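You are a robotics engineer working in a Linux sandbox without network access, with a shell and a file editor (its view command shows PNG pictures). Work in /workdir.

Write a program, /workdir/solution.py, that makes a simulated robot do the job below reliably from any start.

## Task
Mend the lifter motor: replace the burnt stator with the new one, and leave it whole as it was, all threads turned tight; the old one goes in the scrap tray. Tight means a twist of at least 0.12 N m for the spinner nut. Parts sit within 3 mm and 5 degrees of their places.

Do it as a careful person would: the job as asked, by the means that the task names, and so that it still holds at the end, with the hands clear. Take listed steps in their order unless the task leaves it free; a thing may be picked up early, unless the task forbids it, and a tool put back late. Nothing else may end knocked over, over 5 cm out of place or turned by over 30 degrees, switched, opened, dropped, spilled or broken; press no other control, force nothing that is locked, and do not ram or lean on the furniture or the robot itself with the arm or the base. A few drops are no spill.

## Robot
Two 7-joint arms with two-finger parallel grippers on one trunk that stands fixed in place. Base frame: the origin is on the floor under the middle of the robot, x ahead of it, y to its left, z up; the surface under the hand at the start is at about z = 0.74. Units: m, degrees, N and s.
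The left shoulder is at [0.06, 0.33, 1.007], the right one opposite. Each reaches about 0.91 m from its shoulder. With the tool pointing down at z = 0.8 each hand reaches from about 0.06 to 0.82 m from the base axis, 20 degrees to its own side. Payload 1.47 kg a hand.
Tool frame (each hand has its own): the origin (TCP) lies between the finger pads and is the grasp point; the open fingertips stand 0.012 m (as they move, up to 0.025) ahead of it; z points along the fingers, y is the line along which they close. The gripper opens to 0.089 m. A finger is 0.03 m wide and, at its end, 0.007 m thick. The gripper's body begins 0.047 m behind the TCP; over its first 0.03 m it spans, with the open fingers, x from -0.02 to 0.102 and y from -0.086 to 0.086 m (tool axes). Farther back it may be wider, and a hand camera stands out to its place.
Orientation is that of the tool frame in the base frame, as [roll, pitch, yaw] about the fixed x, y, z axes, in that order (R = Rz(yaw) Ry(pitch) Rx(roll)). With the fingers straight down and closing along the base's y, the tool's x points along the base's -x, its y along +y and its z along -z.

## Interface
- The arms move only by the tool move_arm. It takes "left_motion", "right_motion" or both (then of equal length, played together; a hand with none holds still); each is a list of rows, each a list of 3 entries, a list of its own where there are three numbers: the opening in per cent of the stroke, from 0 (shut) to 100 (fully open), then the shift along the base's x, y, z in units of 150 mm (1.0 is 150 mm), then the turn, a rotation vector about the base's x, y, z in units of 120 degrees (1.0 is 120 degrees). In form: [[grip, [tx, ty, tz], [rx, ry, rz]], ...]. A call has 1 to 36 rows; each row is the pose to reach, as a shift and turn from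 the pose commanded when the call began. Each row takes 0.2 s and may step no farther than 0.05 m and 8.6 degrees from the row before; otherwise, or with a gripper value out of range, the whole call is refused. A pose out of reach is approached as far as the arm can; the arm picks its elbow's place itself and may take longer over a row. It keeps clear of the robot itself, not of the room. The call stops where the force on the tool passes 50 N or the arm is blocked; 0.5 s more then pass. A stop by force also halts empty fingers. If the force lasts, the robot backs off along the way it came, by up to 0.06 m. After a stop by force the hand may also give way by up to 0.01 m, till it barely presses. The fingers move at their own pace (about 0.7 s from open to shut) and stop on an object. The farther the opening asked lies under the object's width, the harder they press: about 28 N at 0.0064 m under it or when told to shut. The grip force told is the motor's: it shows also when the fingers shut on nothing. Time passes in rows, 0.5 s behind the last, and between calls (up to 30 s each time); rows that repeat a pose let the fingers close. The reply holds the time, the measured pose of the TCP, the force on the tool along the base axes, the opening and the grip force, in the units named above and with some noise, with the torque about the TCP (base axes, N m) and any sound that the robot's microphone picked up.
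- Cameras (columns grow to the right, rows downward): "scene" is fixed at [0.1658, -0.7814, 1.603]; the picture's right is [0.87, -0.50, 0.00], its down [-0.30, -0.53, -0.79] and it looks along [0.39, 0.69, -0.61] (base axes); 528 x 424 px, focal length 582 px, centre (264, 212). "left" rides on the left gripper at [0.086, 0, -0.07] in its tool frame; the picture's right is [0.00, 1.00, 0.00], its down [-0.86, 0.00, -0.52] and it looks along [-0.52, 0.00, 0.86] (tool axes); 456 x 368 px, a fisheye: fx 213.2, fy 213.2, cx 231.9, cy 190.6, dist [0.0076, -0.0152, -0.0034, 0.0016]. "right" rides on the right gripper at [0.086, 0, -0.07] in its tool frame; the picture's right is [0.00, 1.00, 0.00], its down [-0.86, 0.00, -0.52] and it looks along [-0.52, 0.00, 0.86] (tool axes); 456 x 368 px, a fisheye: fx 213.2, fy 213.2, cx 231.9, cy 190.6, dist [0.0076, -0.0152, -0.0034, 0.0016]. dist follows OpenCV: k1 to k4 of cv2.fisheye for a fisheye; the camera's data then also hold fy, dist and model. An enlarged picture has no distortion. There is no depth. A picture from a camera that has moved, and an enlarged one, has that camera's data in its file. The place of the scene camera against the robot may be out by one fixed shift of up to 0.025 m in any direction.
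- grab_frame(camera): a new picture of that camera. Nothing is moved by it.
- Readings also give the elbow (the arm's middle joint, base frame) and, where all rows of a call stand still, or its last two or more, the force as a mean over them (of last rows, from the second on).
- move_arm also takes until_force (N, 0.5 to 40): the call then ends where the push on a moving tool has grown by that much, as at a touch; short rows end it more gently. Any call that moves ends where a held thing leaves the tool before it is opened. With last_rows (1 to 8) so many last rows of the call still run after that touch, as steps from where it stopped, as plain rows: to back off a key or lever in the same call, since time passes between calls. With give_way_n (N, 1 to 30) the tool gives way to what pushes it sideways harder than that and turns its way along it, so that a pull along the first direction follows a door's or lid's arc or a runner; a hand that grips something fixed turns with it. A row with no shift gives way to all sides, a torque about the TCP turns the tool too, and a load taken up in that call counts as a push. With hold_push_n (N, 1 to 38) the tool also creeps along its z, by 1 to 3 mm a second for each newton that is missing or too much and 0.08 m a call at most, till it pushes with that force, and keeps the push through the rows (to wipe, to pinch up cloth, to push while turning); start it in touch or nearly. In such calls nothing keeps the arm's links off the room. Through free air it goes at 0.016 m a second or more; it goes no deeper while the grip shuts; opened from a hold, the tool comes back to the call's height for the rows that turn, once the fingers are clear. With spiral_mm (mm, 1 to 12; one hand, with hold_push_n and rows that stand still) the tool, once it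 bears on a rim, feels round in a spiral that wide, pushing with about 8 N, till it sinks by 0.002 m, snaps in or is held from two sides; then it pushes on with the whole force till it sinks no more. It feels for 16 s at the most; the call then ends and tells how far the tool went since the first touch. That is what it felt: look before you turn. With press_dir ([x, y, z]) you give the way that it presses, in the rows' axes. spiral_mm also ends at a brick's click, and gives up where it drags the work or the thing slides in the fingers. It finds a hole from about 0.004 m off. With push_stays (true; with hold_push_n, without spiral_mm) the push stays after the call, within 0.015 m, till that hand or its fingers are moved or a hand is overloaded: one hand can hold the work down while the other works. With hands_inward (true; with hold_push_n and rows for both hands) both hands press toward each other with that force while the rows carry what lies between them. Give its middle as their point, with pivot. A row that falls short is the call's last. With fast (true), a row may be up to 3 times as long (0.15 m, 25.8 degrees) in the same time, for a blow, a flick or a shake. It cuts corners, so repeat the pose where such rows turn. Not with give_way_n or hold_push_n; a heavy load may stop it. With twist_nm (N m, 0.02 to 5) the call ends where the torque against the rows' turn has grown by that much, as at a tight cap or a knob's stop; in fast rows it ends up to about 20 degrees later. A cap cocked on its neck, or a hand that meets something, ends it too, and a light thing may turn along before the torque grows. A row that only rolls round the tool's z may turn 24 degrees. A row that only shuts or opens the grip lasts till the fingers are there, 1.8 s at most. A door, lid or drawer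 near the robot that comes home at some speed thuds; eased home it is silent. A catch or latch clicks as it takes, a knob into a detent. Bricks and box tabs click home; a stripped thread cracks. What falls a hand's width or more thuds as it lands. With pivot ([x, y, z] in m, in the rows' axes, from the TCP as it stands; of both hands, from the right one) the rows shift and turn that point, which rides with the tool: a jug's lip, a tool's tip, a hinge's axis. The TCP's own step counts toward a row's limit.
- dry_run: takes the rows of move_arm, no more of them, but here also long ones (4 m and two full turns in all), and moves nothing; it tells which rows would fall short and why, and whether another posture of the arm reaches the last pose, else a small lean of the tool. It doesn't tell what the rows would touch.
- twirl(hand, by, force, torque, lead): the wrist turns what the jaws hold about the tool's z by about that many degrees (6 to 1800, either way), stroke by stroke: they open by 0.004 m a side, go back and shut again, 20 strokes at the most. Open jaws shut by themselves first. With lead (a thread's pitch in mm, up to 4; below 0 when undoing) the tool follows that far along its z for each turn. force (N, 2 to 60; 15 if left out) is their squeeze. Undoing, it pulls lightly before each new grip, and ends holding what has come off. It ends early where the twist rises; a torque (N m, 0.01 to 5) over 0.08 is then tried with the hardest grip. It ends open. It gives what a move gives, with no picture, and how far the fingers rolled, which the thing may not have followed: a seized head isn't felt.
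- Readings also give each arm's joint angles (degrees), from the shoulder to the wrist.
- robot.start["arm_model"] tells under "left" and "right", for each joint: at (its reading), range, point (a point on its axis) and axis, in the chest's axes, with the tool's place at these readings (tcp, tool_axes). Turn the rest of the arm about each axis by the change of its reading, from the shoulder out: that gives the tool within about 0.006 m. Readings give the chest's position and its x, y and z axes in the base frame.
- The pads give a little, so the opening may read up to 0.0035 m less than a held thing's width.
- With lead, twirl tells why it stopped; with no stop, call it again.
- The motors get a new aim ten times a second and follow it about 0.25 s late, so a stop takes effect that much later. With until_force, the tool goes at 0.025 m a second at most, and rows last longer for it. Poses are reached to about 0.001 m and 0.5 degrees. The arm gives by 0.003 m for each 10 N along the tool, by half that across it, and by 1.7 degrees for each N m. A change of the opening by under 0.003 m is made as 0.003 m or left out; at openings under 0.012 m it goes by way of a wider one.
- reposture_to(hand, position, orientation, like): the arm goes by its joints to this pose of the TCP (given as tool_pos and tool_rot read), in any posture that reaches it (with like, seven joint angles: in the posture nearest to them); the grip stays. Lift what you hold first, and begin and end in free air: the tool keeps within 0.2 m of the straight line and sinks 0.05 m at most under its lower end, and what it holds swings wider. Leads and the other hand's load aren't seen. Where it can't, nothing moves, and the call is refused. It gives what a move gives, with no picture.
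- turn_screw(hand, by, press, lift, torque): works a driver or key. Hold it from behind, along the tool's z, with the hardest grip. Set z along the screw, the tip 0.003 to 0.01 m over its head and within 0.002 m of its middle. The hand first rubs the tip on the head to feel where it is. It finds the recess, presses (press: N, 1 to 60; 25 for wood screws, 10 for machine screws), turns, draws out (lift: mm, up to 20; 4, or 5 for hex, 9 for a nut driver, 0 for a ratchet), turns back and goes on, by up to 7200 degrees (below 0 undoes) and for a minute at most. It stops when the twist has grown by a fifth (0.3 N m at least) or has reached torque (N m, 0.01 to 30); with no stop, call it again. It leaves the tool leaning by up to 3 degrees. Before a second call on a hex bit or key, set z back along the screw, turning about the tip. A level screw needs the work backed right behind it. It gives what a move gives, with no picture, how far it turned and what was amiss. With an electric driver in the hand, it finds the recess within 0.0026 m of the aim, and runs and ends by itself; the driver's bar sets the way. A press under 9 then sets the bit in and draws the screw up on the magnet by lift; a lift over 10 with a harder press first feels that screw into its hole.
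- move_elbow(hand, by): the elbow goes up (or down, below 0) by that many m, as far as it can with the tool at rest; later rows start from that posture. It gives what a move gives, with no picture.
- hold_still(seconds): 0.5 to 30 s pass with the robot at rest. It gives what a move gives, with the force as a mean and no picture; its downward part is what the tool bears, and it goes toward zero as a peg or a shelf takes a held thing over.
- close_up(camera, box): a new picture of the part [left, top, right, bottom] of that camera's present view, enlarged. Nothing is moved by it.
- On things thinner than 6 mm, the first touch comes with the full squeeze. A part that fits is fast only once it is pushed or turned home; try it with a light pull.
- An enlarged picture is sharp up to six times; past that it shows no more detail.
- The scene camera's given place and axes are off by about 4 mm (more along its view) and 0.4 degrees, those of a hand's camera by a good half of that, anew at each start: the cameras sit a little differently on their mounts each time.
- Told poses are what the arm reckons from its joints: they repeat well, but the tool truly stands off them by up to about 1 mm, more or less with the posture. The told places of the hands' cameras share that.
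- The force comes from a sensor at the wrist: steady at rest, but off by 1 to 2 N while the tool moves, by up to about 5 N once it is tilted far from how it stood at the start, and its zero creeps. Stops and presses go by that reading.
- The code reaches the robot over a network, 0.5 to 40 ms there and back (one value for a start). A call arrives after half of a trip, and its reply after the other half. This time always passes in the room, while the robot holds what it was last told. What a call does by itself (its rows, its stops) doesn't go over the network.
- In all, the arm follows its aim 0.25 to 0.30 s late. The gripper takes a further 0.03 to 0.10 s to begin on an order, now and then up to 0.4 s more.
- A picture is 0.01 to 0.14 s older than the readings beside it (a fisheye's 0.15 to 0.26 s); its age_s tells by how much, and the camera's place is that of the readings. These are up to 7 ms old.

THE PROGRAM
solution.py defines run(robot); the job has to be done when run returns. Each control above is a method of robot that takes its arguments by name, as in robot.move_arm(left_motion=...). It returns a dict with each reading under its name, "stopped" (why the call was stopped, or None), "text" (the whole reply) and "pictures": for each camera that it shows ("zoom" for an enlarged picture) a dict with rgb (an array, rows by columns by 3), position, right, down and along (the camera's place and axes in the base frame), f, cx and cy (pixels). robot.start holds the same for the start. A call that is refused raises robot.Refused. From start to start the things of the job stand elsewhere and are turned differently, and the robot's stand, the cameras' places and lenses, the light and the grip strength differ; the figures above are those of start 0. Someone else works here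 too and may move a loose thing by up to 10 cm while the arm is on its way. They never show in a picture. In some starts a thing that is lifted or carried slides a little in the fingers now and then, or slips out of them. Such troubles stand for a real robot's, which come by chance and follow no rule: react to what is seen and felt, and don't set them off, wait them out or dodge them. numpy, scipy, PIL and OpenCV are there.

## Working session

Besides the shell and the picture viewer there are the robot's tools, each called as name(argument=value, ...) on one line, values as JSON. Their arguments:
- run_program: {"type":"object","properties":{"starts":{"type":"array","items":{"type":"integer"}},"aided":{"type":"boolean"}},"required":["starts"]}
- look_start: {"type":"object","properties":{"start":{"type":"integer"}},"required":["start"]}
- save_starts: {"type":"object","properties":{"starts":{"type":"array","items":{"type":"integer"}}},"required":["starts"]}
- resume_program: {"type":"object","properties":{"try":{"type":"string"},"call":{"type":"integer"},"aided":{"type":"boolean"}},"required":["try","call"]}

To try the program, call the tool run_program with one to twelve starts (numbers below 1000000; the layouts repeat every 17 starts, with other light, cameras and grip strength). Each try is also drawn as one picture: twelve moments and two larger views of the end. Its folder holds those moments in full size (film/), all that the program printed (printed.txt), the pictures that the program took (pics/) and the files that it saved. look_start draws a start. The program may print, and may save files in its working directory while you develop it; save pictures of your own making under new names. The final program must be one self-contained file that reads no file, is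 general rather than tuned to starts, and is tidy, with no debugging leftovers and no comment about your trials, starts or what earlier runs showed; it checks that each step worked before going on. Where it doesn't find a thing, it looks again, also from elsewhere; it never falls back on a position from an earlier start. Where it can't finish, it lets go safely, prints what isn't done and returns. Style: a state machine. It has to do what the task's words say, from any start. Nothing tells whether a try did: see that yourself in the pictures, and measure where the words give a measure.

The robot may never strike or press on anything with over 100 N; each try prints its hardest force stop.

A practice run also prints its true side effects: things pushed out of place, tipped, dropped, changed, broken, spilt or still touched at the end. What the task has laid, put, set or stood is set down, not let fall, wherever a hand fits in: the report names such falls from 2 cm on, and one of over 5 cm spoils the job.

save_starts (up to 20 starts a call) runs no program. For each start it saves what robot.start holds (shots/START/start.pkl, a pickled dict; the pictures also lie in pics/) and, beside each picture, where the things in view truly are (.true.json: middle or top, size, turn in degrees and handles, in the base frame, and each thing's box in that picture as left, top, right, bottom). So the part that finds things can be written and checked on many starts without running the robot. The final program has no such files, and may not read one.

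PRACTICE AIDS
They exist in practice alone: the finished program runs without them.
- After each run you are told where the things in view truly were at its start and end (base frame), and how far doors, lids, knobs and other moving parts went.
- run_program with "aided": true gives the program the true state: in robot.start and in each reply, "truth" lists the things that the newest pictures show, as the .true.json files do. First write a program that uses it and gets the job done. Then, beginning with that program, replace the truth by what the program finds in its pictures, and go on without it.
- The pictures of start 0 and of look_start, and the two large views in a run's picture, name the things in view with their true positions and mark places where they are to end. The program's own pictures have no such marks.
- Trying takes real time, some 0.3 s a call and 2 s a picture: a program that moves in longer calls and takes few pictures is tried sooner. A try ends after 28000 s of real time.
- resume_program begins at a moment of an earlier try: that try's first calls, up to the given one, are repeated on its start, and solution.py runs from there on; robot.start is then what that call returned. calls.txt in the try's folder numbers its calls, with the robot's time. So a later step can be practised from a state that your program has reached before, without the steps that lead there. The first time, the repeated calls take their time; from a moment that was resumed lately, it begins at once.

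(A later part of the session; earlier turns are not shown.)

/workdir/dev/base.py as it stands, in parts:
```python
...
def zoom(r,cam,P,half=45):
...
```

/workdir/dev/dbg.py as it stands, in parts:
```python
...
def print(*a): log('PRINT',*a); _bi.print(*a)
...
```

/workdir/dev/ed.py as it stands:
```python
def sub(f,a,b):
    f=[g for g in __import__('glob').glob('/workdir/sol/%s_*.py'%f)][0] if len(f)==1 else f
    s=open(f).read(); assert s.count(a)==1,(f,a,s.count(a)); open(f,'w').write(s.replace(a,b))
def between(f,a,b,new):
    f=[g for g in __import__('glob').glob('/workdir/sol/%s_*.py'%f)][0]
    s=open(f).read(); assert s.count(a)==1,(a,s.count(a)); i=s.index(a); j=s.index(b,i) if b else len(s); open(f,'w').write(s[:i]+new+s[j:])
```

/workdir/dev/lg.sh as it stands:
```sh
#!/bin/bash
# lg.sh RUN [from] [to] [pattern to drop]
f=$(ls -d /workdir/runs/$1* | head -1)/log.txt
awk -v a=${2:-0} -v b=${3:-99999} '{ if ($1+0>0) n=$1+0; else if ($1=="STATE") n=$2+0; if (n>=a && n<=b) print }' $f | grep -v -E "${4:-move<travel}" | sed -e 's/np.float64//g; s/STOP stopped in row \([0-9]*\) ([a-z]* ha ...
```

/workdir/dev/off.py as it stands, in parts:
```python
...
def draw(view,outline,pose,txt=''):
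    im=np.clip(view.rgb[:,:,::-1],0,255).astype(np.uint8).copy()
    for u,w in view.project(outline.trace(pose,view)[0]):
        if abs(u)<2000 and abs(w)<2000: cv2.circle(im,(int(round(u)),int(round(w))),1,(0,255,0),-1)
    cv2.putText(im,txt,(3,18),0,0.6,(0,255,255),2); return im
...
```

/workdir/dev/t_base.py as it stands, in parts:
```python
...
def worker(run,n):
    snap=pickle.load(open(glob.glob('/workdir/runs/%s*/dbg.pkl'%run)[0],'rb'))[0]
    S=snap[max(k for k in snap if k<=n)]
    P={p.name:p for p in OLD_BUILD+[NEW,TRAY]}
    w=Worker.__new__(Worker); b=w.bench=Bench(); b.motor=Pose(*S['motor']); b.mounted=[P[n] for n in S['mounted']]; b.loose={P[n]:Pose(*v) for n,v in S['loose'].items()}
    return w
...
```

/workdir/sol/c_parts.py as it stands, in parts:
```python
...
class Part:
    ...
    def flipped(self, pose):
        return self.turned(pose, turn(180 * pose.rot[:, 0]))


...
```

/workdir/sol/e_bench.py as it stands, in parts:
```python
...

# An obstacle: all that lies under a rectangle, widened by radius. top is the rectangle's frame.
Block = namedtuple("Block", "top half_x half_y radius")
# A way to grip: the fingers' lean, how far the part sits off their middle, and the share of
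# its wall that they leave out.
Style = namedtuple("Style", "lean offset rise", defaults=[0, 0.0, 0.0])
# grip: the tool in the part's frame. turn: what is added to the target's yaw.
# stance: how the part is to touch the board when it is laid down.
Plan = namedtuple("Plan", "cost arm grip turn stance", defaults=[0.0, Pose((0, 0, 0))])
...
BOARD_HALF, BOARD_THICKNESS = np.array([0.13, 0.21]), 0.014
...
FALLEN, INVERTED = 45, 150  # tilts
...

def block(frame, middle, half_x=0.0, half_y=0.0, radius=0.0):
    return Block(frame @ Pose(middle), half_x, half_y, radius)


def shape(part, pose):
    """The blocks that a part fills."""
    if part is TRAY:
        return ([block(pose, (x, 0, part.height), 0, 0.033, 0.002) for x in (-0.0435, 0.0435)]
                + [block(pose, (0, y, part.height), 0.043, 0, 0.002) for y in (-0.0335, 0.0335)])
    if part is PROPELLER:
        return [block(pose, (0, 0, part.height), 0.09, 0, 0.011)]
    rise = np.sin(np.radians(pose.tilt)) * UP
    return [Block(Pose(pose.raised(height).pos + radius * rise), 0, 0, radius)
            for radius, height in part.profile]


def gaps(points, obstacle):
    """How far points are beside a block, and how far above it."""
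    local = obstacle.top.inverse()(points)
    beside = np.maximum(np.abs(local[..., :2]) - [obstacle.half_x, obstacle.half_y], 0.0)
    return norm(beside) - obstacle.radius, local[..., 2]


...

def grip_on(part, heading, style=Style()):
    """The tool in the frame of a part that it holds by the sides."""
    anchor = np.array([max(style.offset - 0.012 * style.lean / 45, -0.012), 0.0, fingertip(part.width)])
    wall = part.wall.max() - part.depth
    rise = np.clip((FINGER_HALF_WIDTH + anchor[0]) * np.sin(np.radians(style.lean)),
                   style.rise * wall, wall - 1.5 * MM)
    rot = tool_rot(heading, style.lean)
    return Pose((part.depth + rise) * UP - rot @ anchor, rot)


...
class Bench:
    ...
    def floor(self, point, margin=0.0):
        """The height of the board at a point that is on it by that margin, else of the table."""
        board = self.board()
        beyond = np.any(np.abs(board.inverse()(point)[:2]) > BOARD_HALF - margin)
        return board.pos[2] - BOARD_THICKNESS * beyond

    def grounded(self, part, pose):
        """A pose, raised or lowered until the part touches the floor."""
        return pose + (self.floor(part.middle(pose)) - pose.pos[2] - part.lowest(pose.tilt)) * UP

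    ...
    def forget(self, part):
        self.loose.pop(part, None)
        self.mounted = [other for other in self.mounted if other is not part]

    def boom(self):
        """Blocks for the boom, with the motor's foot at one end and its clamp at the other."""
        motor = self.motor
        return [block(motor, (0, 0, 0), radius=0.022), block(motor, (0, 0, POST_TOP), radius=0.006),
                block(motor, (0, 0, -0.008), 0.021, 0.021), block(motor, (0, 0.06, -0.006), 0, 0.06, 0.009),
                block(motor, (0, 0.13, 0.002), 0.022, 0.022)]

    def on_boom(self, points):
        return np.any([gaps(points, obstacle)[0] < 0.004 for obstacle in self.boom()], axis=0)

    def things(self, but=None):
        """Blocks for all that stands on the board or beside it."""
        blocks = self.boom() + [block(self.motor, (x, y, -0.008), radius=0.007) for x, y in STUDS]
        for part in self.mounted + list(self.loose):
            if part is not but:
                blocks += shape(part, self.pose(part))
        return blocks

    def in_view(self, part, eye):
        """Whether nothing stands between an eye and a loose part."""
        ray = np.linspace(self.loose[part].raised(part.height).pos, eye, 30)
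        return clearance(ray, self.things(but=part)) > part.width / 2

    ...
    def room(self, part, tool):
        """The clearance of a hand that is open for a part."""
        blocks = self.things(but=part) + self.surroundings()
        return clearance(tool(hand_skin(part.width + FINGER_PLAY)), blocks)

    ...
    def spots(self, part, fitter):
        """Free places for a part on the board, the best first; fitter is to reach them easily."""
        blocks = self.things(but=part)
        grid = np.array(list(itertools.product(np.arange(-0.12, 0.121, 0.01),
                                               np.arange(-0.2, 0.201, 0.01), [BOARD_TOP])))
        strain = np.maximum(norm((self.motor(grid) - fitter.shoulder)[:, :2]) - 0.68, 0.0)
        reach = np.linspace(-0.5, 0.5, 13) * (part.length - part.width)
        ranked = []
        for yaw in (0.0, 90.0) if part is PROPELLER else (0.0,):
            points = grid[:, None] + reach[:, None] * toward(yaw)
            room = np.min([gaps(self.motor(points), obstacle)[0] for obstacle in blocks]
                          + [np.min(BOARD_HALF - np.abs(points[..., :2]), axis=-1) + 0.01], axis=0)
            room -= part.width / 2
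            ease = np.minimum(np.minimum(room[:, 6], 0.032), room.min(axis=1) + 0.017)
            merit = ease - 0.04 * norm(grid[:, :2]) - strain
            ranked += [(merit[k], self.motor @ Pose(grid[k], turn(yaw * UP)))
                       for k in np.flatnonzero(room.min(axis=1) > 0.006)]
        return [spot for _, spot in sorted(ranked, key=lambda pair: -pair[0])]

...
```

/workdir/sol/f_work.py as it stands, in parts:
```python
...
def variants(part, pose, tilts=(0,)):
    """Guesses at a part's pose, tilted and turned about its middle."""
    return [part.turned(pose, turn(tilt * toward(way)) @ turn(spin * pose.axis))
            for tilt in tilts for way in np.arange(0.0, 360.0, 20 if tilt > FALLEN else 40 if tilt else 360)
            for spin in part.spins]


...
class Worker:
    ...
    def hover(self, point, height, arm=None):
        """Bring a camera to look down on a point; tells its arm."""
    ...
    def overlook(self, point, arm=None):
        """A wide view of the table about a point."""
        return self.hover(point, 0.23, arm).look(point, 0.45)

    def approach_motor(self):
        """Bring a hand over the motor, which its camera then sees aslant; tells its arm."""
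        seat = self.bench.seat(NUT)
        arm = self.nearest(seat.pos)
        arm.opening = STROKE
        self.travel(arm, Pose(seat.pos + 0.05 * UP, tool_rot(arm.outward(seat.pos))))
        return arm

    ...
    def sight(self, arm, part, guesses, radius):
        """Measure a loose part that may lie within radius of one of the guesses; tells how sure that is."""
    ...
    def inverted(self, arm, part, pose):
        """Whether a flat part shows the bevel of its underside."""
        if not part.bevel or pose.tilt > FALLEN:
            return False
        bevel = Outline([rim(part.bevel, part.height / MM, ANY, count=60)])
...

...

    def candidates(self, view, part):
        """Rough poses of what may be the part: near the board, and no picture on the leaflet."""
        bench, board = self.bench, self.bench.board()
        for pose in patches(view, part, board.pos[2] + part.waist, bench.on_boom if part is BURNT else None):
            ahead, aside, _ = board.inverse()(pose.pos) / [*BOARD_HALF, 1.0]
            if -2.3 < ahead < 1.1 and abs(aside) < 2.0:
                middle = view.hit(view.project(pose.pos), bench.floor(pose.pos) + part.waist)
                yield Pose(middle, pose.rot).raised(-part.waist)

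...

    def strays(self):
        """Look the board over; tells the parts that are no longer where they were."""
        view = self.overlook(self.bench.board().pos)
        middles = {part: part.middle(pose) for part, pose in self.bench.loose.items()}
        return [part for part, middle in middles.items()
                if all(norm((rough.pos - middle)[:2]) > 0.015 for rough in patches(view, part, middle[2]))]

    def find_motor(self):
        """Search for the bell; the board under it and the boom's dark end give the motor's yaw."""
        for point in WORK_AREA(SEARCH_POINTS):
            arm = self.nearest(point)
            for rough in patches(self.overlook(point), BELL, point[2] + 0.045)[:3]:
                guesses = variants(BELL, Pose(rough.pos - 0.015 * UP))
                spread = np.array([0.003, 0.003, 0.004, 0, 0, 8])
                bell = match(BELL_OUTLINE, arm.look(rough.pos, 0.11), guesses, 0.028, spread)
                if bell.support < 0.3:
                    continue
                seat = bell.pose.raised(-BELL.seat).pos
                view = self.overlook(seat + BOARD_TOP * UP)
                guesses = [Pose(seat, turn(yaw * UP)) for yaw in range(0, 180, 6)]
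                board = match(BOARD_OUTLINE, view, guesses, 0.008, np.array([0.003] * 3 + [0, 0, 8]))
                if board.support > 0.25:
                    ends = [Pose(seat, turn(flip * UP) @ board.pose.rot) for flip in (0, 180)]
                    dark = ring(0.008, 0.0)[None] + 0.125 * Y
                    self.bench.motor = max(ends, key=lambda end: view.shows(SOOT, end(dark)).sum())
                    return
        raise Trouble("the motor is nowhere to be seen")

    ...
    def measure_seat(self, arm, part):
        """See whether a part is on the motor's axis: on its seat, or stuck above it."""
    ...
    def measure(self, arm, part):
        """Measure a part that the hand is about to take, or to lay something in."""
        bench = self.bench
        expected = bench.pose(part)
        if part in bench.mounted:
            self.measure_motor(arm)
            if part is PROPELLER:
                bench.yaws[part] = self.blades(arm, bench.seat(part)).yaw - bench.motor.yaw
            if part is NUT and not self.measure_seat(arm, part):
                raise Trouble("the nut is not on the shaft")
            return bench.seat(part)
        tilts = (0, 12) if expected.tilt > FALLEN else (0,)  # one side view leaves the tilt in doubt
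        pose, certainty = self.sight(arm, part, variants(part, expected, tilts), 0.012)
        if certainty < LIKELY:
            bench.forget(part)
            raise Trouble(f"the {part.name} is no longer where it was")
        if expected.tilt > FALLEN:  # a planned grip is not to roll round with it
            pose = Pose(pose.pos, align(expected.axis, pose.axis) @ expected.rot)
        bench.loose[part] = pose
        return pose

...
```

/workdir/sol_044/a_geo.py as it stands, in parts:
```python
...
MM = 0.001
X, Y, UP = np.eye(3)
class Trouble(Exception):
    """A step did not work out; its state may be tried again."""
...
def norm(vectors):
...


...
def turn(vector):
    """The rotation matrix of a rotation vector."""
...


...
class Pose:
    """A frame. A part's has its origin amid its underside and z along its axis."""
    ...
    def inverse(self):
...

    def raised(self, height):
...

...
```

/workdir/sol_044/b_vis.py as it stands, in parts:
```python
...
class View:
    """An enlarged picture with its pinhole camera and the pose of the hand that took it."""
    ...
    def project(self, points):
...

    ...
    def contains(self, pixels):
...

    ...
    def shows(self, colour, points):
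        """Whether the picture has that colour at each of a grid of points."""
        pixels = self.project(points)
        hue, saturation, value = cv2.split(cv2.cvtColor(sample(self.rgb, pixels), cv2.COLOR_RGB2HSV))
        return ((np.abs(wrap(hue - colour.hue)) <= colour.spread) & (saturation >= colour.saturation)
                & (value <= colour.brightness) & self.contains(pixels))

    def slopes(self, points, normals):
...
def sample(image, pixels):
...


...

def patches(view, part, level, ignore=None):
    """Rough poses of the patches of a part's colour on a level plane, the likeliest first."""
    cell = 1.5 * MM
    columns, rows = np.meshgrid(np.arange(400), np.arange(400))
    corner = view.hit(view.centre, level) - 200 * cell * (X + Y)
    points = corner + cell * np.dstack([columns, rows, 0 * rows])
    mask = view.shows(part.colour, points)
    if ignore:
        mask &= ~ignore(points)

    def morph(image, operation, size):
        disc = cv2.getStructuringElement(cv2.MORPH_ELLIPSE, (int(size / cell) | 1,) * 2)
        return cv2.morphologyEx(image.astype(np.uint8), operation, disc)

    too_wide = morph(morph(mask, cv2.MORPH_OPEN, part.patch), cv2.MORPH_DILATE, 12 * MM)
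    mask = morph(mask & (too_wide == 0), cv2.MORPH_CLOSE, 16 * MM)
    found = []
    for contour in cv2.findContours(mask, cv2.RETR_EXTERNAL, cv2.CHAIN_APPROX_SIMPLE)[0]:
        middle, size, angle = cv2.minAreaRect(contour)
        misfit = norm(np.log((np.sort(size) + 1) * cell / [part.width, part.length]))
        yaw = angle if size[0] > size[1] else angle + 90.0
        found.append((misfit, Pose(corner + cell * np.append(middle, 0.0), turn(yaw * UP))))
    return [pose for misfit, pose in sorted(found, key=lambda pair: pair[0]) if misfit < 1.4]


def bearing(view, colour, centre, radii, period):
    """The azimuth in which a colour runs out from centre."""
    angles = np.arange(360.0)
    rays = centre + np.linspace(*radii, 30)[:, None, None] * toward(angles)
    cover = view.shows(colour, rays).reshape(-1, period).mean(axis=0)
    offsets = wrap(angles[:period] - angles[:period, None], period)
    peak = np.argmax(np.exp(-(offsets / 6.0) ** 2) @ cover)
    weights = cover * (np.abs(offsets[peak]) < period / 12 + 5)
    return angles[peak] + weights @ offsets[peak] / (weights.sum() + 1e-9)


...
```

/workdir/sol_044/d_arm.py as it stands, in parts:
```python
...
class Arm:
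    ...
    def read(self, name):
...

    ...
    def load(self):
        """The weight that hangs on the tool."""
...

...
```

run_program(starts=[103,104,105,106,107], aided=true)

```text
start 103: the program ran to its end; ended at 2199 s after 1316 calls; force stops 0; side effects: none; picture: runs/045_start103/film.png
truly, at the start (base frame, m): new stator middle [0.708, 0.103, 0.761], turned 44.0 degrees; lifter propeller middle [0.74, 0.18, 0.808], turned -90.0 degrees; propeller washer middle [0.74, 0.18, 0.816], turned -90.0 degrees; motor bell middle [0.74, 0.18, 0.804], turned -90.0 degrees; spinner nut middle [0.74, 0.18, 0.832], turned -90.0 degrees; scrap tray top [0.751, -0.054, 0.754], turned -57.0 degrees; motor boom middle [0.74, 0.246, 0.774], turned -90.0 degrees
truly, at the end (base frame, m): new stator middle [0.708, 0.103, 0.761], turned 44.0 degrees; lifter propeller middle [0.689, 0.24, 0.759], turned -78.0 degrees; propeller washer middle [0.78, 0.116, 0.757], turned 46.0 degrees; motor bell middle [0.651, 0.07, 0.777], turned -90.0 degrees; spinner nut middle [0.651, 0.13, 0.766], turned -29.0 degrees; burnt stator middle [0.715, 0.2, 0.772], turned -92.0 degrees; scrap tray top [0.751, -0.055, 0.754], turned -57.0 degrees; orange crew t-shirt middle [0.498, -0.4, 0.77], its own corners (two of the hem, then the upper outer ends) [[0.421, -0.379, 0.742], [0.487, -0.429, 0.745], [0.486, -0.486, 0.741], [0.443, -0.311, 0.741]], the middle of its top edge [0.597, -0.425, 0.749], 18% lying open; motor boom middle [0.74, 0.246, 0.774], turned -90.0 degrees; motor repair board middle [0.74, 0.18, 0.755], turned -90.0 degrees
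Setback while trying to lift off the washer: the washer slipped out of the fingers.
Setback while trying to lay the burnt stator in the scrap tray: the burnt stator slipped out of the fingers.
Setback while trying to find the burnt stator: the burnt stator is nowhere to be seen.
Setback while trying to find the burnt stator: the burnt stator is nowhere to be seen.
Setback while trying to find the burnt stator: the burnt stator is nowhere to be seen.
Setback while trying to find the burnt stator: the burnt stator is nowhere to be seen.
Setback while trying to find the burnt stator: the burnt stator is nowhere to be seen.
Setback while trying to find the burnt stator: the burnt stator is nowhere to be seen.
Setback while trying to find the burnt stator: the burnt stator is nowhere to be seen.
Setback while trying to find the burnt stator: the burnt stator is nowhere to be seen.
Not done: could not find the burnt stator, nor do what follows.

start 104: the program ran to its end; ended at 1632 s after 958 calls; force stops 0; side effects: none; picture: runs/045_start104/film.png
truly, at the start (base frame, m): new stator middle [0.689, -0.028, 0.761], turned -99.0 degrees; lifter propeller middle [0.69, 0.08, 0.808], turned -90.0 degrees; propeller washer middle [0.69, 0.08, 0.816], turned -90.0 degrees; motor bell middle [0.69, 0.08, 0.804], turned -90.0 degrees; spinner nut middle [0.69, 0.08, 0.832], turned -90.0 degrees; scrap tray top [0.784, 0.0, 0.758], turned -147.0 degrees; motor boom middle [0.69, 0.145, 0.774], turned -90.0 degrees; motor repair board middle [0.69, 0.08, 0.755], turned -90.0 degrees; scrap tray middle [0.784, 0.0, 0.766], turned -147.0 degrees; orange crew t-shirt middle [0.448, -0.5, 0.77], its own corners (two of the hem, then the upper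 outer ends) [[0.371, -0.479, 0.742], [0.437, -0.529, 0.745], [0.436, -0.586, 0.741], [0.393, -0.411, 0.741]], the middle of its top edge [0.547, -0.525, 0.749], 18% lying open
truly, at the end (base frame, m): new stator middle [0.588, -0.103, 0.771], turned 108.0 degrees; lifter propeller middle [0.635, 0.136, 0.759], turned -77.0 degrees; propeller washer middle [0.6, -0.05, 0.757], turned -103.0 degrees; motor bell middle [0.589, 0.23, 0.777], turned -75.0 degrees; spinner nut middle [0.61, 0.009, 0.766], turned 24.0 degrees; burnt stator middle [0.784, -0.001, 0.765], turned -179.0 degrees; scrap tray top [0.784, 0.0, 0.758], turned -147.0 degrees; orange crew t-shirt middle [0.448, -0.5, 0.77], its own corners (two of the hem, then the upper outer ends) [[0.371, -0.479, 0.742], [0.437, -0.529, 0.745], [0.436, -0.586, 0.741], [0.393, -0.411, 0.741]], the middle of its top edge [0.547, -0.525, 0.749], 18% lying open; motor boom middle [0.69, 0.145, 0.774], turned -90.0 degrees; video plug middle [0.504, 0.708, 0.746], turned 90.0 degrees; motor repair board middle [0.69, 0.08, 0.755], turned -90.0 degrees
Setback while trying to lay the burnt stator in the scrap tray: the burnt stator slipped out of the fingers.
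Setback while trying to fit the new stator: the new stator slipped out of the fingers.
Setback while trying to find the new stator: the new stator is nowhere to be seen.
Setback while trying to find the new stator: the new stator is nowhere to be seen.
Setback while trying to find the new stator: the new stator is nowhere to be seen.
Setback while trying to find the new stator: the new stator is nowhere to be seen.
Setback while trying to find the new stator: the new stator is nowhere to be seen.
Setback while trying to find the new stator: the new stator is nowhere to be seen.
Setback while trying to find the new stator: the new stator is nowhere to be seen.
Setback while trying to find the new stator: the new stator is nowhere to be seen.
Not done: could not find the new stator, nor do what follows.

start 105: the program ran to its end; ended at 666 s after 321 calls; force stops 0; side effects: none; picture: runs/045_start105/film.png
truly, at the start (base frame, m): new stator middle [0.682, -0.035, 0.761], turned -144.0 degrees; lifter propeller middle [0.69, 0.08, 0.808], turned -90.0 degrees; propeller washer middle [0.69, 0.08, 0.816], turned -90.0 degrees; motor bell middle [0.69, 0.08, 0.804], turned -90.0 degrees; spinner nut middle [0.69, 0.08, 0.832], turned -90.0 degrees; scrap tray top [0.773, -0.114, 0.758], turned 12.0 degrees; motor boom middle [0.69, 0.145, 0.774], turned -90.0 degrees; motor repair board middle [0.69, 0.08, 0.755], turned -90.0 degrees; scrap tray middle [0.773, -0.114, 0.766], turned 12.0 degrees
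truly, at the end (base frame, m): new stator middle [0.61, 0.11, 0.761], turned -69.0 degrees; lifter propeller middle [0.647, 0.14, 0.759], turned -92.0 degrees; propeller washer middle [0.642, -0.002, 0.757], turned -92.0 degrees; motor bell middle [0.601, -0.051, 0.777], turned -89.0 degrees; spinner nut middle [0.609, 0.009, 0.766], turned -12.0 degrees; burnt stator middle [0.774, -0.114, 0.765], turned 147.0 degrees; scrap tray top [0.773, -0.114, 0.758], turned 12.0 degrees; orange crew t-shirt middle [0.448, -0.5, 0.77], its own corners (two of the hem, then the upper outer ends) [[0.371, -0.479, 0.742], [0.437, -0.529, 0.745], [0.436, -0.586, 0.741], [0.393, -0.411, 0.741]], the middle of its top edge [0.547, -0.525, 0.749], 18% lying open; motor boom middle [0.691, 0.145, 0.774], turned -90.0 degrees; motor repair board middle [0.69, 0.08, 0.755], turned -90.0 degrees; video plug middle [0.504, 0.708, 0.746], turned 90.0 degrees
Setback while trying to lift off the washer: the left arm stopped in row 5 (left hand): the held thing left the tool; the commanded pose is now the measured one.
Setback while trying to lay the burnt stator in the scrap tray: the burnt stator slipped out of the fingers.
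Setback while trying to fit the new stator: the new stator slipped out of the fingers.
Setback while trying to push the new stator into the open: no hand has room to push it.
Setback while trying to push the new stator into the open: no hand has room to push it.
Setback while trying to push the new stator into the open: no hand has room to push it.
Setback while trying to push the new stator into the open: no hand has room to push it.
Setback while trying to push the new stator into the open: no hand has room to push it.
Setback while trying to push the new stator into the open: no hand has room to push it.
Setback while trying to push the new stator into the open: no hand has room to push it.
Not done: could not push the new stator into the open, nor do what follows.

start 106: the program ran to its end; ended at 1347 s after 673 calls; force stops 0; side effects: none; picture: runs/045_start106/film.png
truly, at the start (base frame, m): new stator middle [0.72, -0.189, 0.756], turned 40.0 degrees; lifter propeller middle [0.64, 0.03, 0.808], turned -90.0 degrees; propeller washer middle [0.64, 0.03, 0.816], turned -90.0 degrees; motor bell middle [0.64, 0.03, 0.804], turned -90.0 degrees; spinner nut middle [0.64, 0.03, 0.832], turned -90.0 degrees; scrap tray top [0.735, -0.081, 0.758], turned -5.0 degrees; motor boom middle [0.64, 0.096, 0.774], turned -90.0 degrees; motor repair board middle [0.64, 0.03, 0.755], turned -90.0 degrees; scrap tray middle [0.735, -0.081, 0.766], turned -5.0 degrees
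truly, at the end (base frame, m): new stator middle [0.641, 0.03, 0.785], turned 152.0 degrees; lifter propeller middle [0.641, 0.03, 0.808], turned -112.0 degrees; propeller washer middle [0.641, 0.03, 0.816], turned -133.0 degrees; motor bell middle [0.641, 0.03, 0.804], turned 89.0 degrees; spinner nut middle [0.58, -0.048, 0.764], turned 114.0 degrees; burnt stator middle [0.736, -0.081, 0.765], turned -140.0 degrees; scrap tray top [0.735, -0.081, 0.758], turned -5.0 degrees; orange crew t-shirt middle [0.399, -0.55, 0.77], its own corners (two of the hem, then the upper outer ends) [[0.321, -0.529, 0.742], [0.387, -0.579, 0.745], [0.386, -0.636, 0.741], [0.343, -0.461, 0.741]], the middle of its top edge [0.497, -0.575, 0.749], 18% lying open; motor boom middle [0.641, 0.096, 0.774], turned -90.0 degrees; video plug middle [0.453, 0.658, 0.746], turned 90.0 degrees; motor repair board middle [0.64, 0.03, 0.755], turned -90.0 degrees; scrap tray middle [0.735, -0.081, 0.766], turned -5.0 degrees
Setback while trying to lift off the washer: the washer slipped out of the fingers.
Setback while trying to lay the burnt stator in the scrap tray: the burnt stator slipped out of the fingers.
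Setback while trying to fit the new stator: the new stator slipped out of the fingers.
Setback while trying to fit the new stator: the new stator is no longer where it was.
Setback while trying to fit the bell: the bell slipped out of the fingers.
Setback while trying to fit the spinner nut: the spinner nut slipped out of the fingers.
Setback while trying to stand the spinner nut up: the spinner nut is no longer where it was.
Setback while trying to stand the spinner nut up: the spinner nut is no longer where it was.
Setback while trying to stand the spinner nut up: the spinner nut is no longer where it was.
Setback while trying to stand the spinner nut up: the spinner nut is no longer where it was.
Setback while trying to stand the spinner nut up: the spinner nut is no longer where it was.
Setback while trying to stand the spinner nut up: the spinner nut is no longer where it was.
Setback while trying to stand the spinner nut up: the spinner nut is no longer where it was.
Not done: could not stand the spinner nut up, nor do what follows.

start 107: the program ran to its end; ended at 1830 s after 1034 calls; force stops 0; side effects: none; picture: runs/045_start107/film.png
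truly, at the start (base frame, m): new stator middle [0.776, 0.071, 0.761], turned 101.0 degrees; lifter propeller middle [0.69, 0.08, 0.808], turned -90.0 degrees; propeller washer middle [0.69, 0.08, 0.816], turned -90.0 degrees; motor bell middle [0.69, 0.08, 0.804], turned -90.0 degrees; spinner nut middle [0.69, 0.08, 0.832], turned -90.0 degrees; scrap tray top [0.727, -0.155, 0.753], turned -16.0 degrees; scrap tray middle [0.727, -0.157, 0.761], turned -16.0 degrees; motor repair board middle [0.69, 0.08, 0.755], turned -90.0 degrees; motor boom middle [0.69, 0.145, 0.774], turned -90.0 degrees; orange crew t-shirt middle [0.448, -0.5, 0.77], its own corners (two of the hem, then the upper outer ends) [[0.371, -0.479, 0.742], [0.437, -0.529, 0.745], [0.436, -0.586, 0.741], [0.393, -0.411, 0.741]], the middle of its top edge [0.547, -0.525, 0.749], 18% lying open
truly, at the end (base frame, m): new stator middle [0.669, 0.134, 0.771], turned 89.0 degrees; lifter propeller middle [0.65, 0.13, 0.759], turned -88.0 degrees; propeller washer middle [0.74, 0.124, 0.757], turned -92.0 degrees; motor bell middle [0.621, -0.049, 0.777], turned -90.0 degrees; spinner nut middle [0.61, 0.011, 0.766], turned -55.0 degrees; burnt stator middle [0.729, -0.156, 0.76], turned -45.0 degrees; scrap tray top [0.727, -0.156, 0.753], turned -15.0 degrees; orange crew t-shirt middle [0.448, -0.5, 0.77], its own corners (two of the hem, then the upper outer ends) [[0.371, -0.479, 0.742], [0.437, -0.529, 0.745], [0.436, -0.586, 0.741], [0.393, -0.411, 0.741]], the middle of its top edge [0.547, -0.525, 0.749], 18% lying open; motor boom middle [0.69, 0.146, 0.774], turned -90.0 degrees; scrap tray middle [0.727, -0.158, 0.761], turned -15.0 degrees; motor repair board middle [0.69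, 0.08, 0.755], turned -90.0 degrees; video plug middle [0.504, 0.708, 0.746], turned 90.0 degrees
Setback while trying to lift off the washer: the washer slipped out of the fingers.
Setback while trying to lay the burnt stator in the scrap tray: the right arm fell short of its goal.
Setback while trying to fit the new stator: the new stator slipped out of the fingers.
Setback while trying to find the new stator: the new stator is nowhere to be seen.
Setback while trying to find the new stator: the new stator is nowhere to be seen.
Setback while trying to find the new stator: the new stator is nowhere to be seen.
Setback while trying to push the new stator into the open: no hand has room to push it.
Setback while trying to find the new stator: the new stator is nowhere to be seen.
Setback while trying to find the new stator: the new stator is nowhere to be seen.
Setback while trying to find the new stator: the new stator is nowhere to be seen.
Setback while trying to find the new stator: the new stator is nowhere to be seen.
Setback while trying to find the new stator: the new stator is nowhere to be seen.
Not done: could not find the new stator, nor do what follows.
```

```bash
cd /workdir && W=160 dev/lg.sh 045_start104 | grep -E "STATE|DROP|FOUND" | sed -n '8,16p'; python dev/t_patch.py 045_start104 new 178 240
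```

```text
STATE 126 SCRAP burnt stator t 385.2
 DROP 134 burnt stator at [0.6749 0.1831 0.8436]
 FOUND burnt stator [0.6386 0.1806 0.7592] tilt 18 0.42/0.42/0.47/0.89* was None err [ 0.4 -1.3 -0.1] tt 161
STATE 148 SCRAP burnt stator t 422.0
STATE 167 FIT new stator t 457.4
 DROP 178 new stator at [0.6768 0.128 0.8432]
 FOUND new stator [0.643 0.119 0.7755] tilt 167 0.60/0.60/0.69/0.90* was None err [-0.1 -1.1 -1.3] tt 167
STATE 190 RIGHT new stator t 494.8
 FOUND propeller [0.6349 0.1352 0.7541] tilt 0 0.78*/0.78* was [15. 4. 0.] err [-0.1 -0.8 0.1] tt 0
```

View /workdir/m.png

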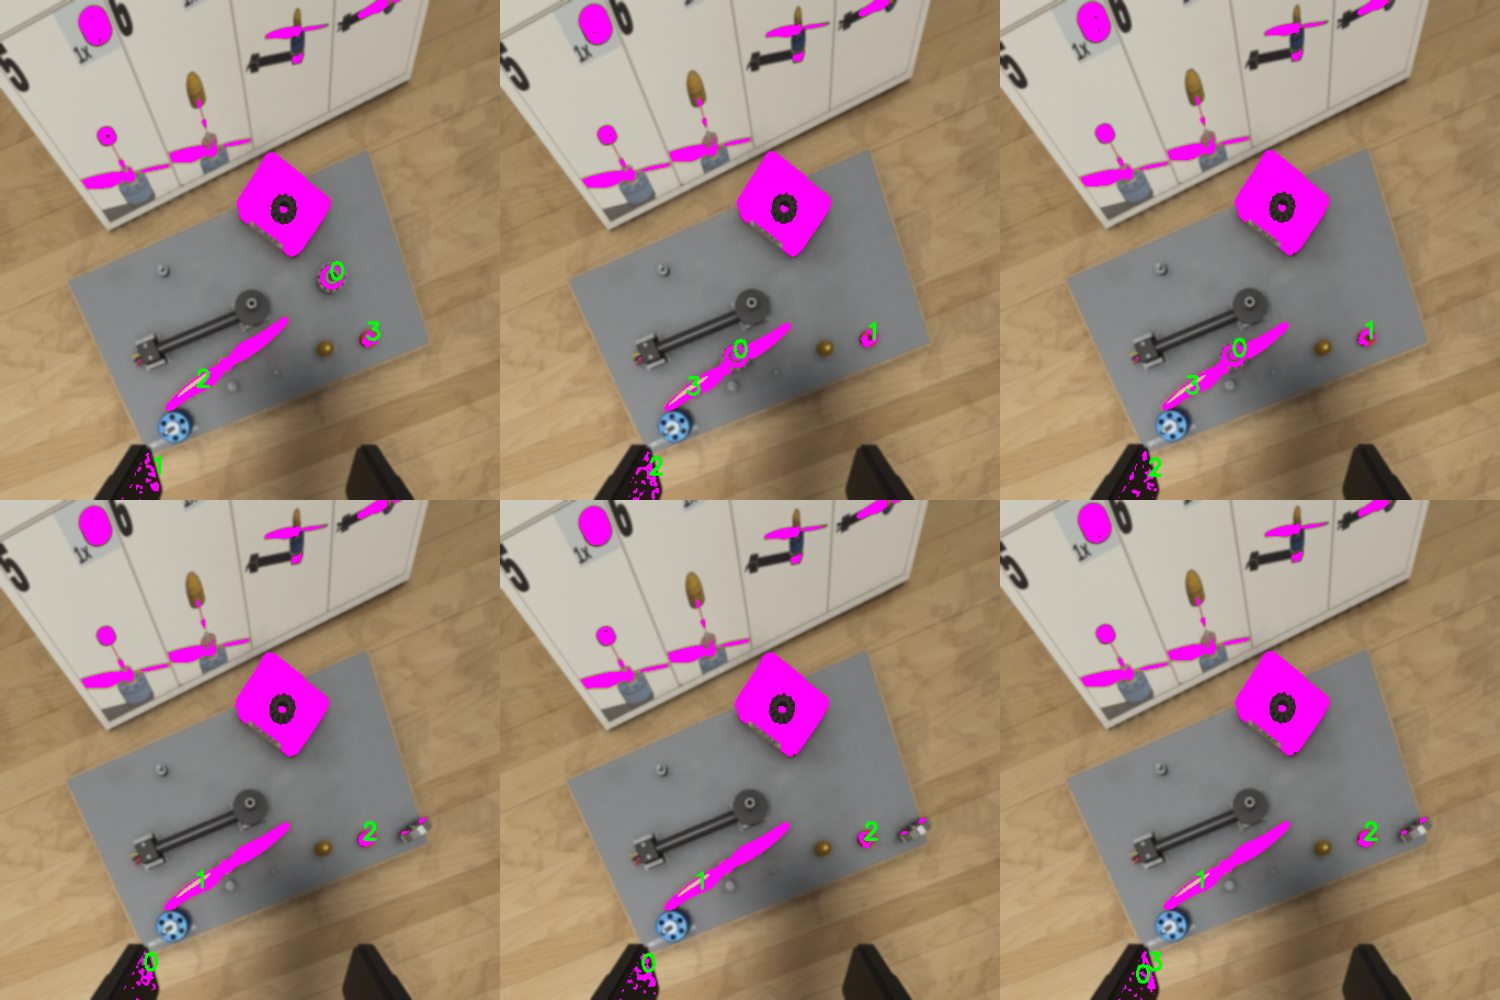

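```bash
cd /workdir && W=170 dev/lg.sh 045_start106 | grep -E "STATE|DROP|FOUND|RIGHTING" | tail -22 | head -12; W=170 dev/lg.sh 045_start106 | grep -E "FIT.*nut" | tail -9;  W=170 dev/lg.sh 045_start105 | grep -E "FOUND" | tail -2; W=170 dev/lg.sh 045_start107 | grep -E "FOUND" | tail -2; python - <<'EOF'
exec(open("/workdir/dev/t_base.py").read())
F=[f for f in load('045_start106') if f['name']=='spinner nut'][-2:]
ims=[cv2.resize(draw(f['view'],NUT.outline,f['P'],str(f['n'])),(450,450)) for f in F]
F=[f for f in load('045_start105') if f['name']=='new stator'][-1:]
ims+=[cv2.resize(draw(f['view'],NEW.outline,f['P'],str(f['n'])),(450,450)) for f in F]
def over(run,lo):
    d='runs/'+run; calls=[int(l.split()[0]) for l in open(d+'/calls.txt') if 'close_up' in l]
    for n,f in zip(calls,sorted(glob.glob(d+'/pics/*zoom.png'))):
        if n>lo and json.load(open(f[:-3]+'json'))['position'][2]>1.0: return cv2.resize(cv2.imread(f),(450,450))
ims+=[over('045_start103',200),over('045_start105',260),over('045_start107',300)]
cv2.imwrite('m.png',np.vstack([np.hstack(ims[:3]),np.hstack(ims[3:])]))
EOF
```

```text
 FOUND spinner nut [ 0.5687 -0.0534 0.7633] tilt 90 0.81*/0.81*/0.86/0.89 was None err [ 0.1 -0.4 -0.7] tt 90
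 RIGHTING spinner nut (146, 'right', 'head', 23, 'lean', -10, 'to tilt', 20)
STATE 612 RIGHT spinner nut t 1250.2
 RIGHTING spinner nut (146, 'right', 'head', 23, 'lean', -10, 'to tilt', 20)
 FOUND spinner nut [ 0.5689 -0.0536 0.7643] tilt 90 0.79/0.79/0.84*/0.90 was None err [ 0.4 -0.7 0.3] tt 90
 RIGHTING spinner nut (179, 'right', 'head', 23, 'lean', -10, 'to tilt', 20)
STATE 624 RIGHT spinner nut t 1268.7
 RIGHTING spinner nut (179, 'right', 'head', 23, 'lean', -10, 'to tilt', 20)
 FOUND spinner nut [ 0.5688 -0.0538 0.7642] tilt 90 0.81/0.81/0.83*/0.91 was None err [ 0.3 -0.9 0.2] tt 90
 RIGHTING spinner nut (218, 'right', 'head', 23, 'lean', -10, 'to tilt', 20)
STATE 636 RIGHT spinner nut t 1287.3
 RIGHTING spinner nut (218, 'right', 'head', 23, 'lean', -10, 'to tilt', 20)
 662 FIT <genexpr> spinner nut 0.50 [ 0.5686 -0.0536 0.7638] tilt 91.6 yaw 131.8 moved [-0.4 -0.2 -2.2] err [ 0. -0.5 -0.6] tt 90 yaw 114.0
 662 FIT <genexpr> spinner nut 0.50 [ 0.5684 -0.0537 0.7634] tilt 91.6 yaw 128.5 moved [-0.6 -0.1 -0.9] err [-0.2 -0.6 -0.9] tt 90 yaw 114.0
 662 FIT <genexpr> spinner nut 0.49 [ 0.5681 -0.0538 0.7631] tilt 91.9 yaw 130.9 moved [-1. -0.1 0.5] err [-0.5 -0.7 -1.3] tt 90 yaw 114.0
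 662 FIT <genexpr> spinner nut 0.35 [ 0.5679 -0.0536 0.7607] tilt 79.3 yaw 136.7 moved [-1.3 -0.1 -0.9] err [-0.7 -0.9 -1. ] tt 90 yaw 114.0
 662 FIT <genexpr> spinner nut 0.50 [ 0.5681 -0.0538 0.763 ] tilt 91.4 yaw 145.9 moved [-1. -0.4 1.2] err [-0.4 -0.7 -1.3] tt 90 yaw 114.0
 672 FIT <genexpr> spinner nut 0.51 [ 0.578 -0.0532 0.7496] tilt 6.0 yaw 142.1 moved [ -2.8 -10.2 -3.8] err [-1.1 -6.1 -2. ] tt 90 yaw 114.0
 672 FIT <genexpr> spinner nut 0.59 [ 0.5789 -0.0534 0.7573] tilt 19.1 yaw 143.8 moved [ -1.9 -14.3 0.8] err [-2.1 -1.5 5.1] tt 90 yaw 114.0
 672 FIT <genexpr> spinner nut 0.60 [ 0.5847 -0.0489 0.7594] tilt 32.4 yaw 141.1 moved [ 3.9 -13.3 0.2] err [-2. -1.4 6. ] tt 90 yaw 114.0
 672 FIT <genexpr> spinner nut 0.91 [ 0.5692 -0.0536 0.7626] tilt 86.9 yaw 136.2 moved [-11.6 -23.1 -0.7] err [ 0.6 -0.5 -0.7] tt 90 yaw 114.0
 FOUND propeller [0.6474 0.14 0.7529] tilt 0 0.84*/0.84* was [-0. -0. 0.] err [ 0.4 -0. -1.1] tt 0
 FOUND new stator [0.6101 0.1096 0.7669] tilt 180 0.91*/0.91*/0.91/0.91 was None err [ 0.1 -0.4 -1.1] tt 180
 FOUND washer [0.741 0.1244 0.7536] tilt 0 1.00*/1.00*/1.00/1.00 was None err [ 1. 0.4 -0.4] tt 180
 FOUND new stator [0.6737 0.0812 0.7713] tilt 90 0.61*/0.61*/0.64/0.68 was None err [ -2.3 -51.7 0.3] tt 90
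```

View /workdir/m.png

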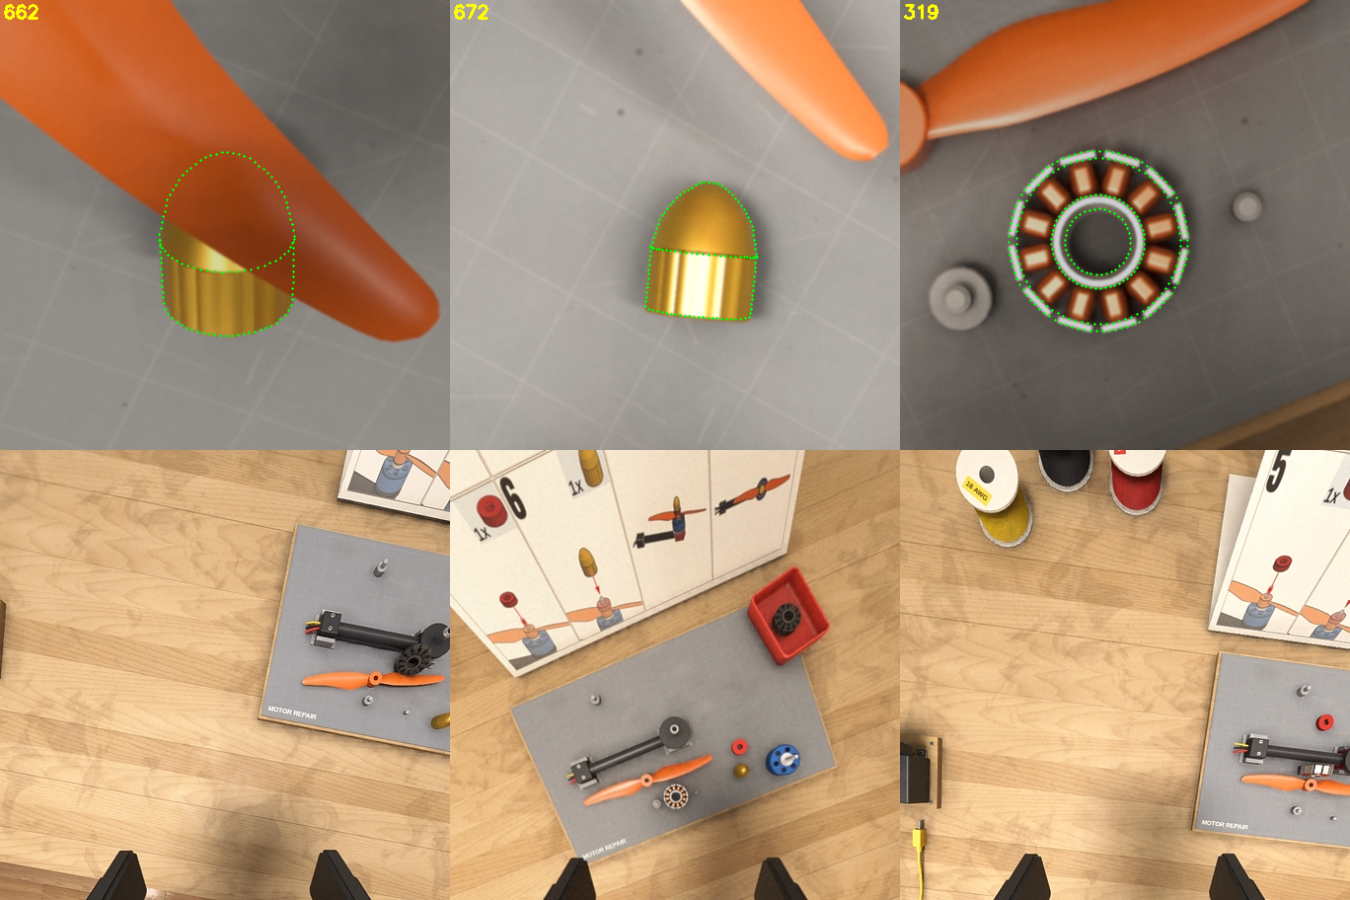

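```bash
cd /workdir && python - <<'EOF'
exec(open('dev/ed.py').read())
sub('b','''                & (value <= colour.brightness) & self.contains(pixels))
''','''                & (value <= colour.brightness) & (value >= 80 * colour.saturation) & self.contains(pixels))

    def stands_out(self, points):
        """Whether the picture differs from its surroundings at each of a grid of points."""
        pixels = self.project(points)
        rgb = np.minimum(sample(self.rgb, pixels), 255).astype(np.uint8)
        return (norm(rgb - cv2.medianBlur(rgb, 41).astype(float)) > 45) & self.contains(pixels)
''')
between('b','def patches(','def bearing(','''def patches(view, part, level, ignore=None, any_colour=False):
    """Rough poses of the patches of a part's colour on a level plane, the likeliest first."""
    cell = 1.5 * MM
    columns, rows = np.meshgrid(np.arange(400), np.arange(400))
    corner = view.hit(view.centre, level) - 200 * cell * (X + Y)
    points = corner + cell * np.dstack([columns, rows, 0 * rows])
    mask = view.stands_out(points) if any_colour else view.shows(part.colour, points)
    if ignore:
        mask[mask] = ~covered(points[mask], view.eye, ignore)

    def morph(image, operation, size):
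        disc = cv2.getStructuringElement(cv2.MORPH_ELLIPSE, (int(size / cell) | 1,) * 2)
        return cv2.morphologyEx(image.astype(np.uint8), operation, disc)

    if any_colour:
        mask = morph(morph(mask, cv2.MORPH_CLOSE, 5 * MM), cv2.MORPH_OPEN, 8 * MM)
    else:
        too_wide = morph(morph(mask, cv2.MORPH_OPEN, part.patch), cv2.MORPH_DILATE, 12 * MM)
        mask = morph(mask & (too_wide == 0), cv2.MORPH_CLOSE, 16 * MM)
    found = []
    for contour in cv2.findContours(mask, cv2.RETR_EXTERNAL, cv2.CHAIN_APPROX_SIMPLE)[0]:
        middle, size, angle = cv2.minAreaRect(contour)
        misfit = norm(np.log((np.sort(size) + 1) * cell / [part.width, part.length]))
        yaw = angle if size[0] > size[1] else angle + 90.0
        found.append((misfit, Pose(corner + cell * np.append(middle, 0.0), turn(yaw * UP))))
    return [pose for misfit, pose in sorted(found, key=lambda pair: pair[0]) if misfit < 1.4]


''')
# blocks move to the geometry
sub('e','''# An obstacle: all that lies under a rectangle, widened by radius. top is the rectangle's frame.
Block = namedtuple("Block", "top half_x half_y radius")
''','')
s=open('sol/e_bench.py').read()
import re
def cut(a,b):
    global s
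    i=s.index(a); j=s.index(b,i); t=s[i:j]; s=s[:i]+s[j:]; return t
blk=cut('def block(','def shape('); gp=cut('def gaps(','def grip_on(')
cut('    def on_boom(','    def things(')
open('sol/e_bench.py','w').write(s)
open('sol/a_geo.py','a').write('''

# An obstacle: all that lies under a rectangle, widened by radius. top is the rectangle's frame.
Block = namedtuple("Block", "top half_x half_y radius")


'''+blk+gp+'''def covered(points, eye, blocks):
    """Whether an eye sees one of the blocks in the direction of each point."""
    rays = points + np.linspace(-0.02, 0.16, 10)[:, None, None] * (eye - points)
    return np.any([(beside < 0.004) & (above < 0.002)
                   for beside, above in (gaps(rays, obstacle) for obstacle in blocks)], axis=(0, 1))
''')
between('f','    def candidates(','    def strays(','''    def candidates(self, view, part, any_colour):
        """Rough poses of what may be the part: near the board, and no picture on the leaflet."""
        bench, board = self.bench, self.bench.board()
        ignore = bench.things() if any_colour else bench.boom() if part is BURNT else None
        for pose in patches(view, part, board.pos[2] + part.waist, ignore, any_colour):
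            ahead, aside, _ = board.inverse()(pose.pos) / [*BOARD_HALF, 1.0]
            if -2.3 < ahead < 1.1 and abs(aside) < 2.0:
                middle = view.hit(view.project(pose.pos), bench.floor(pose.pos) + part.waist)
                yield Pose(middle, pose.rot).raised(-part.waist)

    def sightings(self, part):
        """Fly over the table, and measure what has the part's colour, or else about its size."""
        tried = []
        for point in self.bench.board()(SEARCH_POINTS):
            view = self.overlook(point)
            for any_colour, count in (False, 3), (True, 2):
                fresh = (rough for rough in self.candidates(view, part, any_colour)
                         if all(norm(rough.pos - place) > 0.008 for place in tried))
                for rough in itertools.islice(fresh, count):
                    tried.append(rough.pos)
                    yield self.identify(part, rough)

    def identify(self, part, rough):
        """Look closely at what may be the part, in any posture; tells its pose and how sure that is."""
        arm = self.hover(rough.pos, 0.13 if part is TRAY else 0.1)
        guesses = [self.bench.grounded(part, guess) for guess in variants(part, rough, (0, 18, 36) + part.rests[1:])]
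        pose, certainty = self.sight(arm, part, guesses, 0.02)
        return part.flipped(pose) if certainty > LIKELY and self.inverted(arm, part, pose) else pose, certainty

    def find(self, part):
        """Search for a part: on the motor, if it could have fallen there, and then on the table."""
        bench = self.bench
        bench.forget(part)
        fits_next = part in OLD_BUILD[len(bench.mounted):][:1] + NEW_BUILD[len(bench.mounted):][:1]
        if fits_next and self.measure_seat(self.approach_motor(), part):
            return
        found, best = None, LIKELY
        for pose, certainty in self.sightings(part):
            if certainty > best:
                found, best = pose, certainty
            if best > SURE:
                break
        if found is None:
            raise Trouble(f"the {part.name} is nowhere to be seen")
        bench.loose[part] = found

''')
between('f','    def strays(','    def find_motor(','''    def strays(self):
        """Look the board over; tells the parts that are no longer where they were."""
        view = self.overlook(self.bench.board().pos)

        def is_there(part, pose):
            middle = part.middle(pose)
            roughs = patches(view, part, middle[2], any_colour=part is NEW and FALLEN < pose.tilt < INVERTED)
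            return any(norm((rough.pos - middle)[:2]) < 0.015 for rough in roughs)

        return [part for part, pose in self.bench.loose.items() if not is_there(part, pose)]

''')
sub('f','''        if certainty < LIKELY:
            bench.forget(part)''','''        if certainty < LIKELY and not bench.in_view(part, arm.pose(arm.mount.pos)):
            return expected
        if certainty < LIKELY:
            bench.forget(part)''')
sub('e','ease = np.minimum(np.minimum(room[:, 6], 0.032), room.min(axis=1) + 0.017)','ease = np.minimum([room[:, 6], room.min(axis=1)], 0.032).mean(axis=0)')
EOF
tail -32 sol/a_geo.py | head -5
cat > dev/t_odd.py <<'EOF'
exec(open("/workdir/dev/t_base.py").read())
ims=[]
for run,name,lo in eval(sys.argv[1]):
    part={p.name.split()[0]:p for p in OLD_BUILD+[NEW]}[name]
    d='runs/'+run; calls=[int(l.split()[0]) for l in open(d+'/calls.txt') if 'close_up' in l]
    snap=pickle.load(open(d+'/dbg.pkl','rb'))[0]; n0=min(k for k in snap if k>=lo); S=snap[n0]; w=worker(run,n0); w.bench.forget(part)
    for n,f in zip(calls,sorted(glob.glob(d+'/pics/*zoom.png'))):
        p=json.load(open(f[:-3]+'json'))
        if n>n0 and p['position'][2]>1.0: break
    p['rgb']=cv2.imread(f)[:,:,::-1]
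    v=View(p,np.array(p['position']),None,S['arms'][int(w.bench.motor.pos[1]<0)]['balance'])
    im=np.clip(v.rgb[:,:,::-1],0,255).astype(np.uint8).copy()
    for odd in (False,True):
        t=time.time()
        for k,r in enumerate(w.candidates(v,part,odd)): cv2.putText(im,str(k),tuple(int(x) for x in v.project(r.pos)+[-14+14*odd,0]),0,.6,(0,255,0) if odd else (255,0,255),2)
        print(run,odd,'%.1fs'%(time.time()-t),end=' ')
    ims.append(cv2.resize(im,(480,480)))
ims=(ims+[np.zeros((480,480,3),np.uint8)]*6)[:6]; cv2.imwrite('m.png',np.vstack([np.hstack(ims[:3]),np.hstack(ims[3:])]))
EOF
python dev/t_odd.py "[('045_start103','burnt',200),('045_start104','new',260),('045_start107','new',300),('044_start106','new',260),('044_start107','new',300),('045_start106','spinner',600)]"
```

```text
    @property
    def yaw(self):
        return azimuth(self.upright().rot[:, 0])


045_start103 False 0.0s 045_start103 True 0.1s 045_start104 False 0.0s 045_start104 True 0.1s 045_start107 False 0.0s 045_start107 True 0.1s 044_start106 False 0.0s 044_start106 True 0.1s 044_start107 False 0.0s 044_start107 True 0.1s 045_start106 False 0.0s 045_start106 True 0.1s 
```

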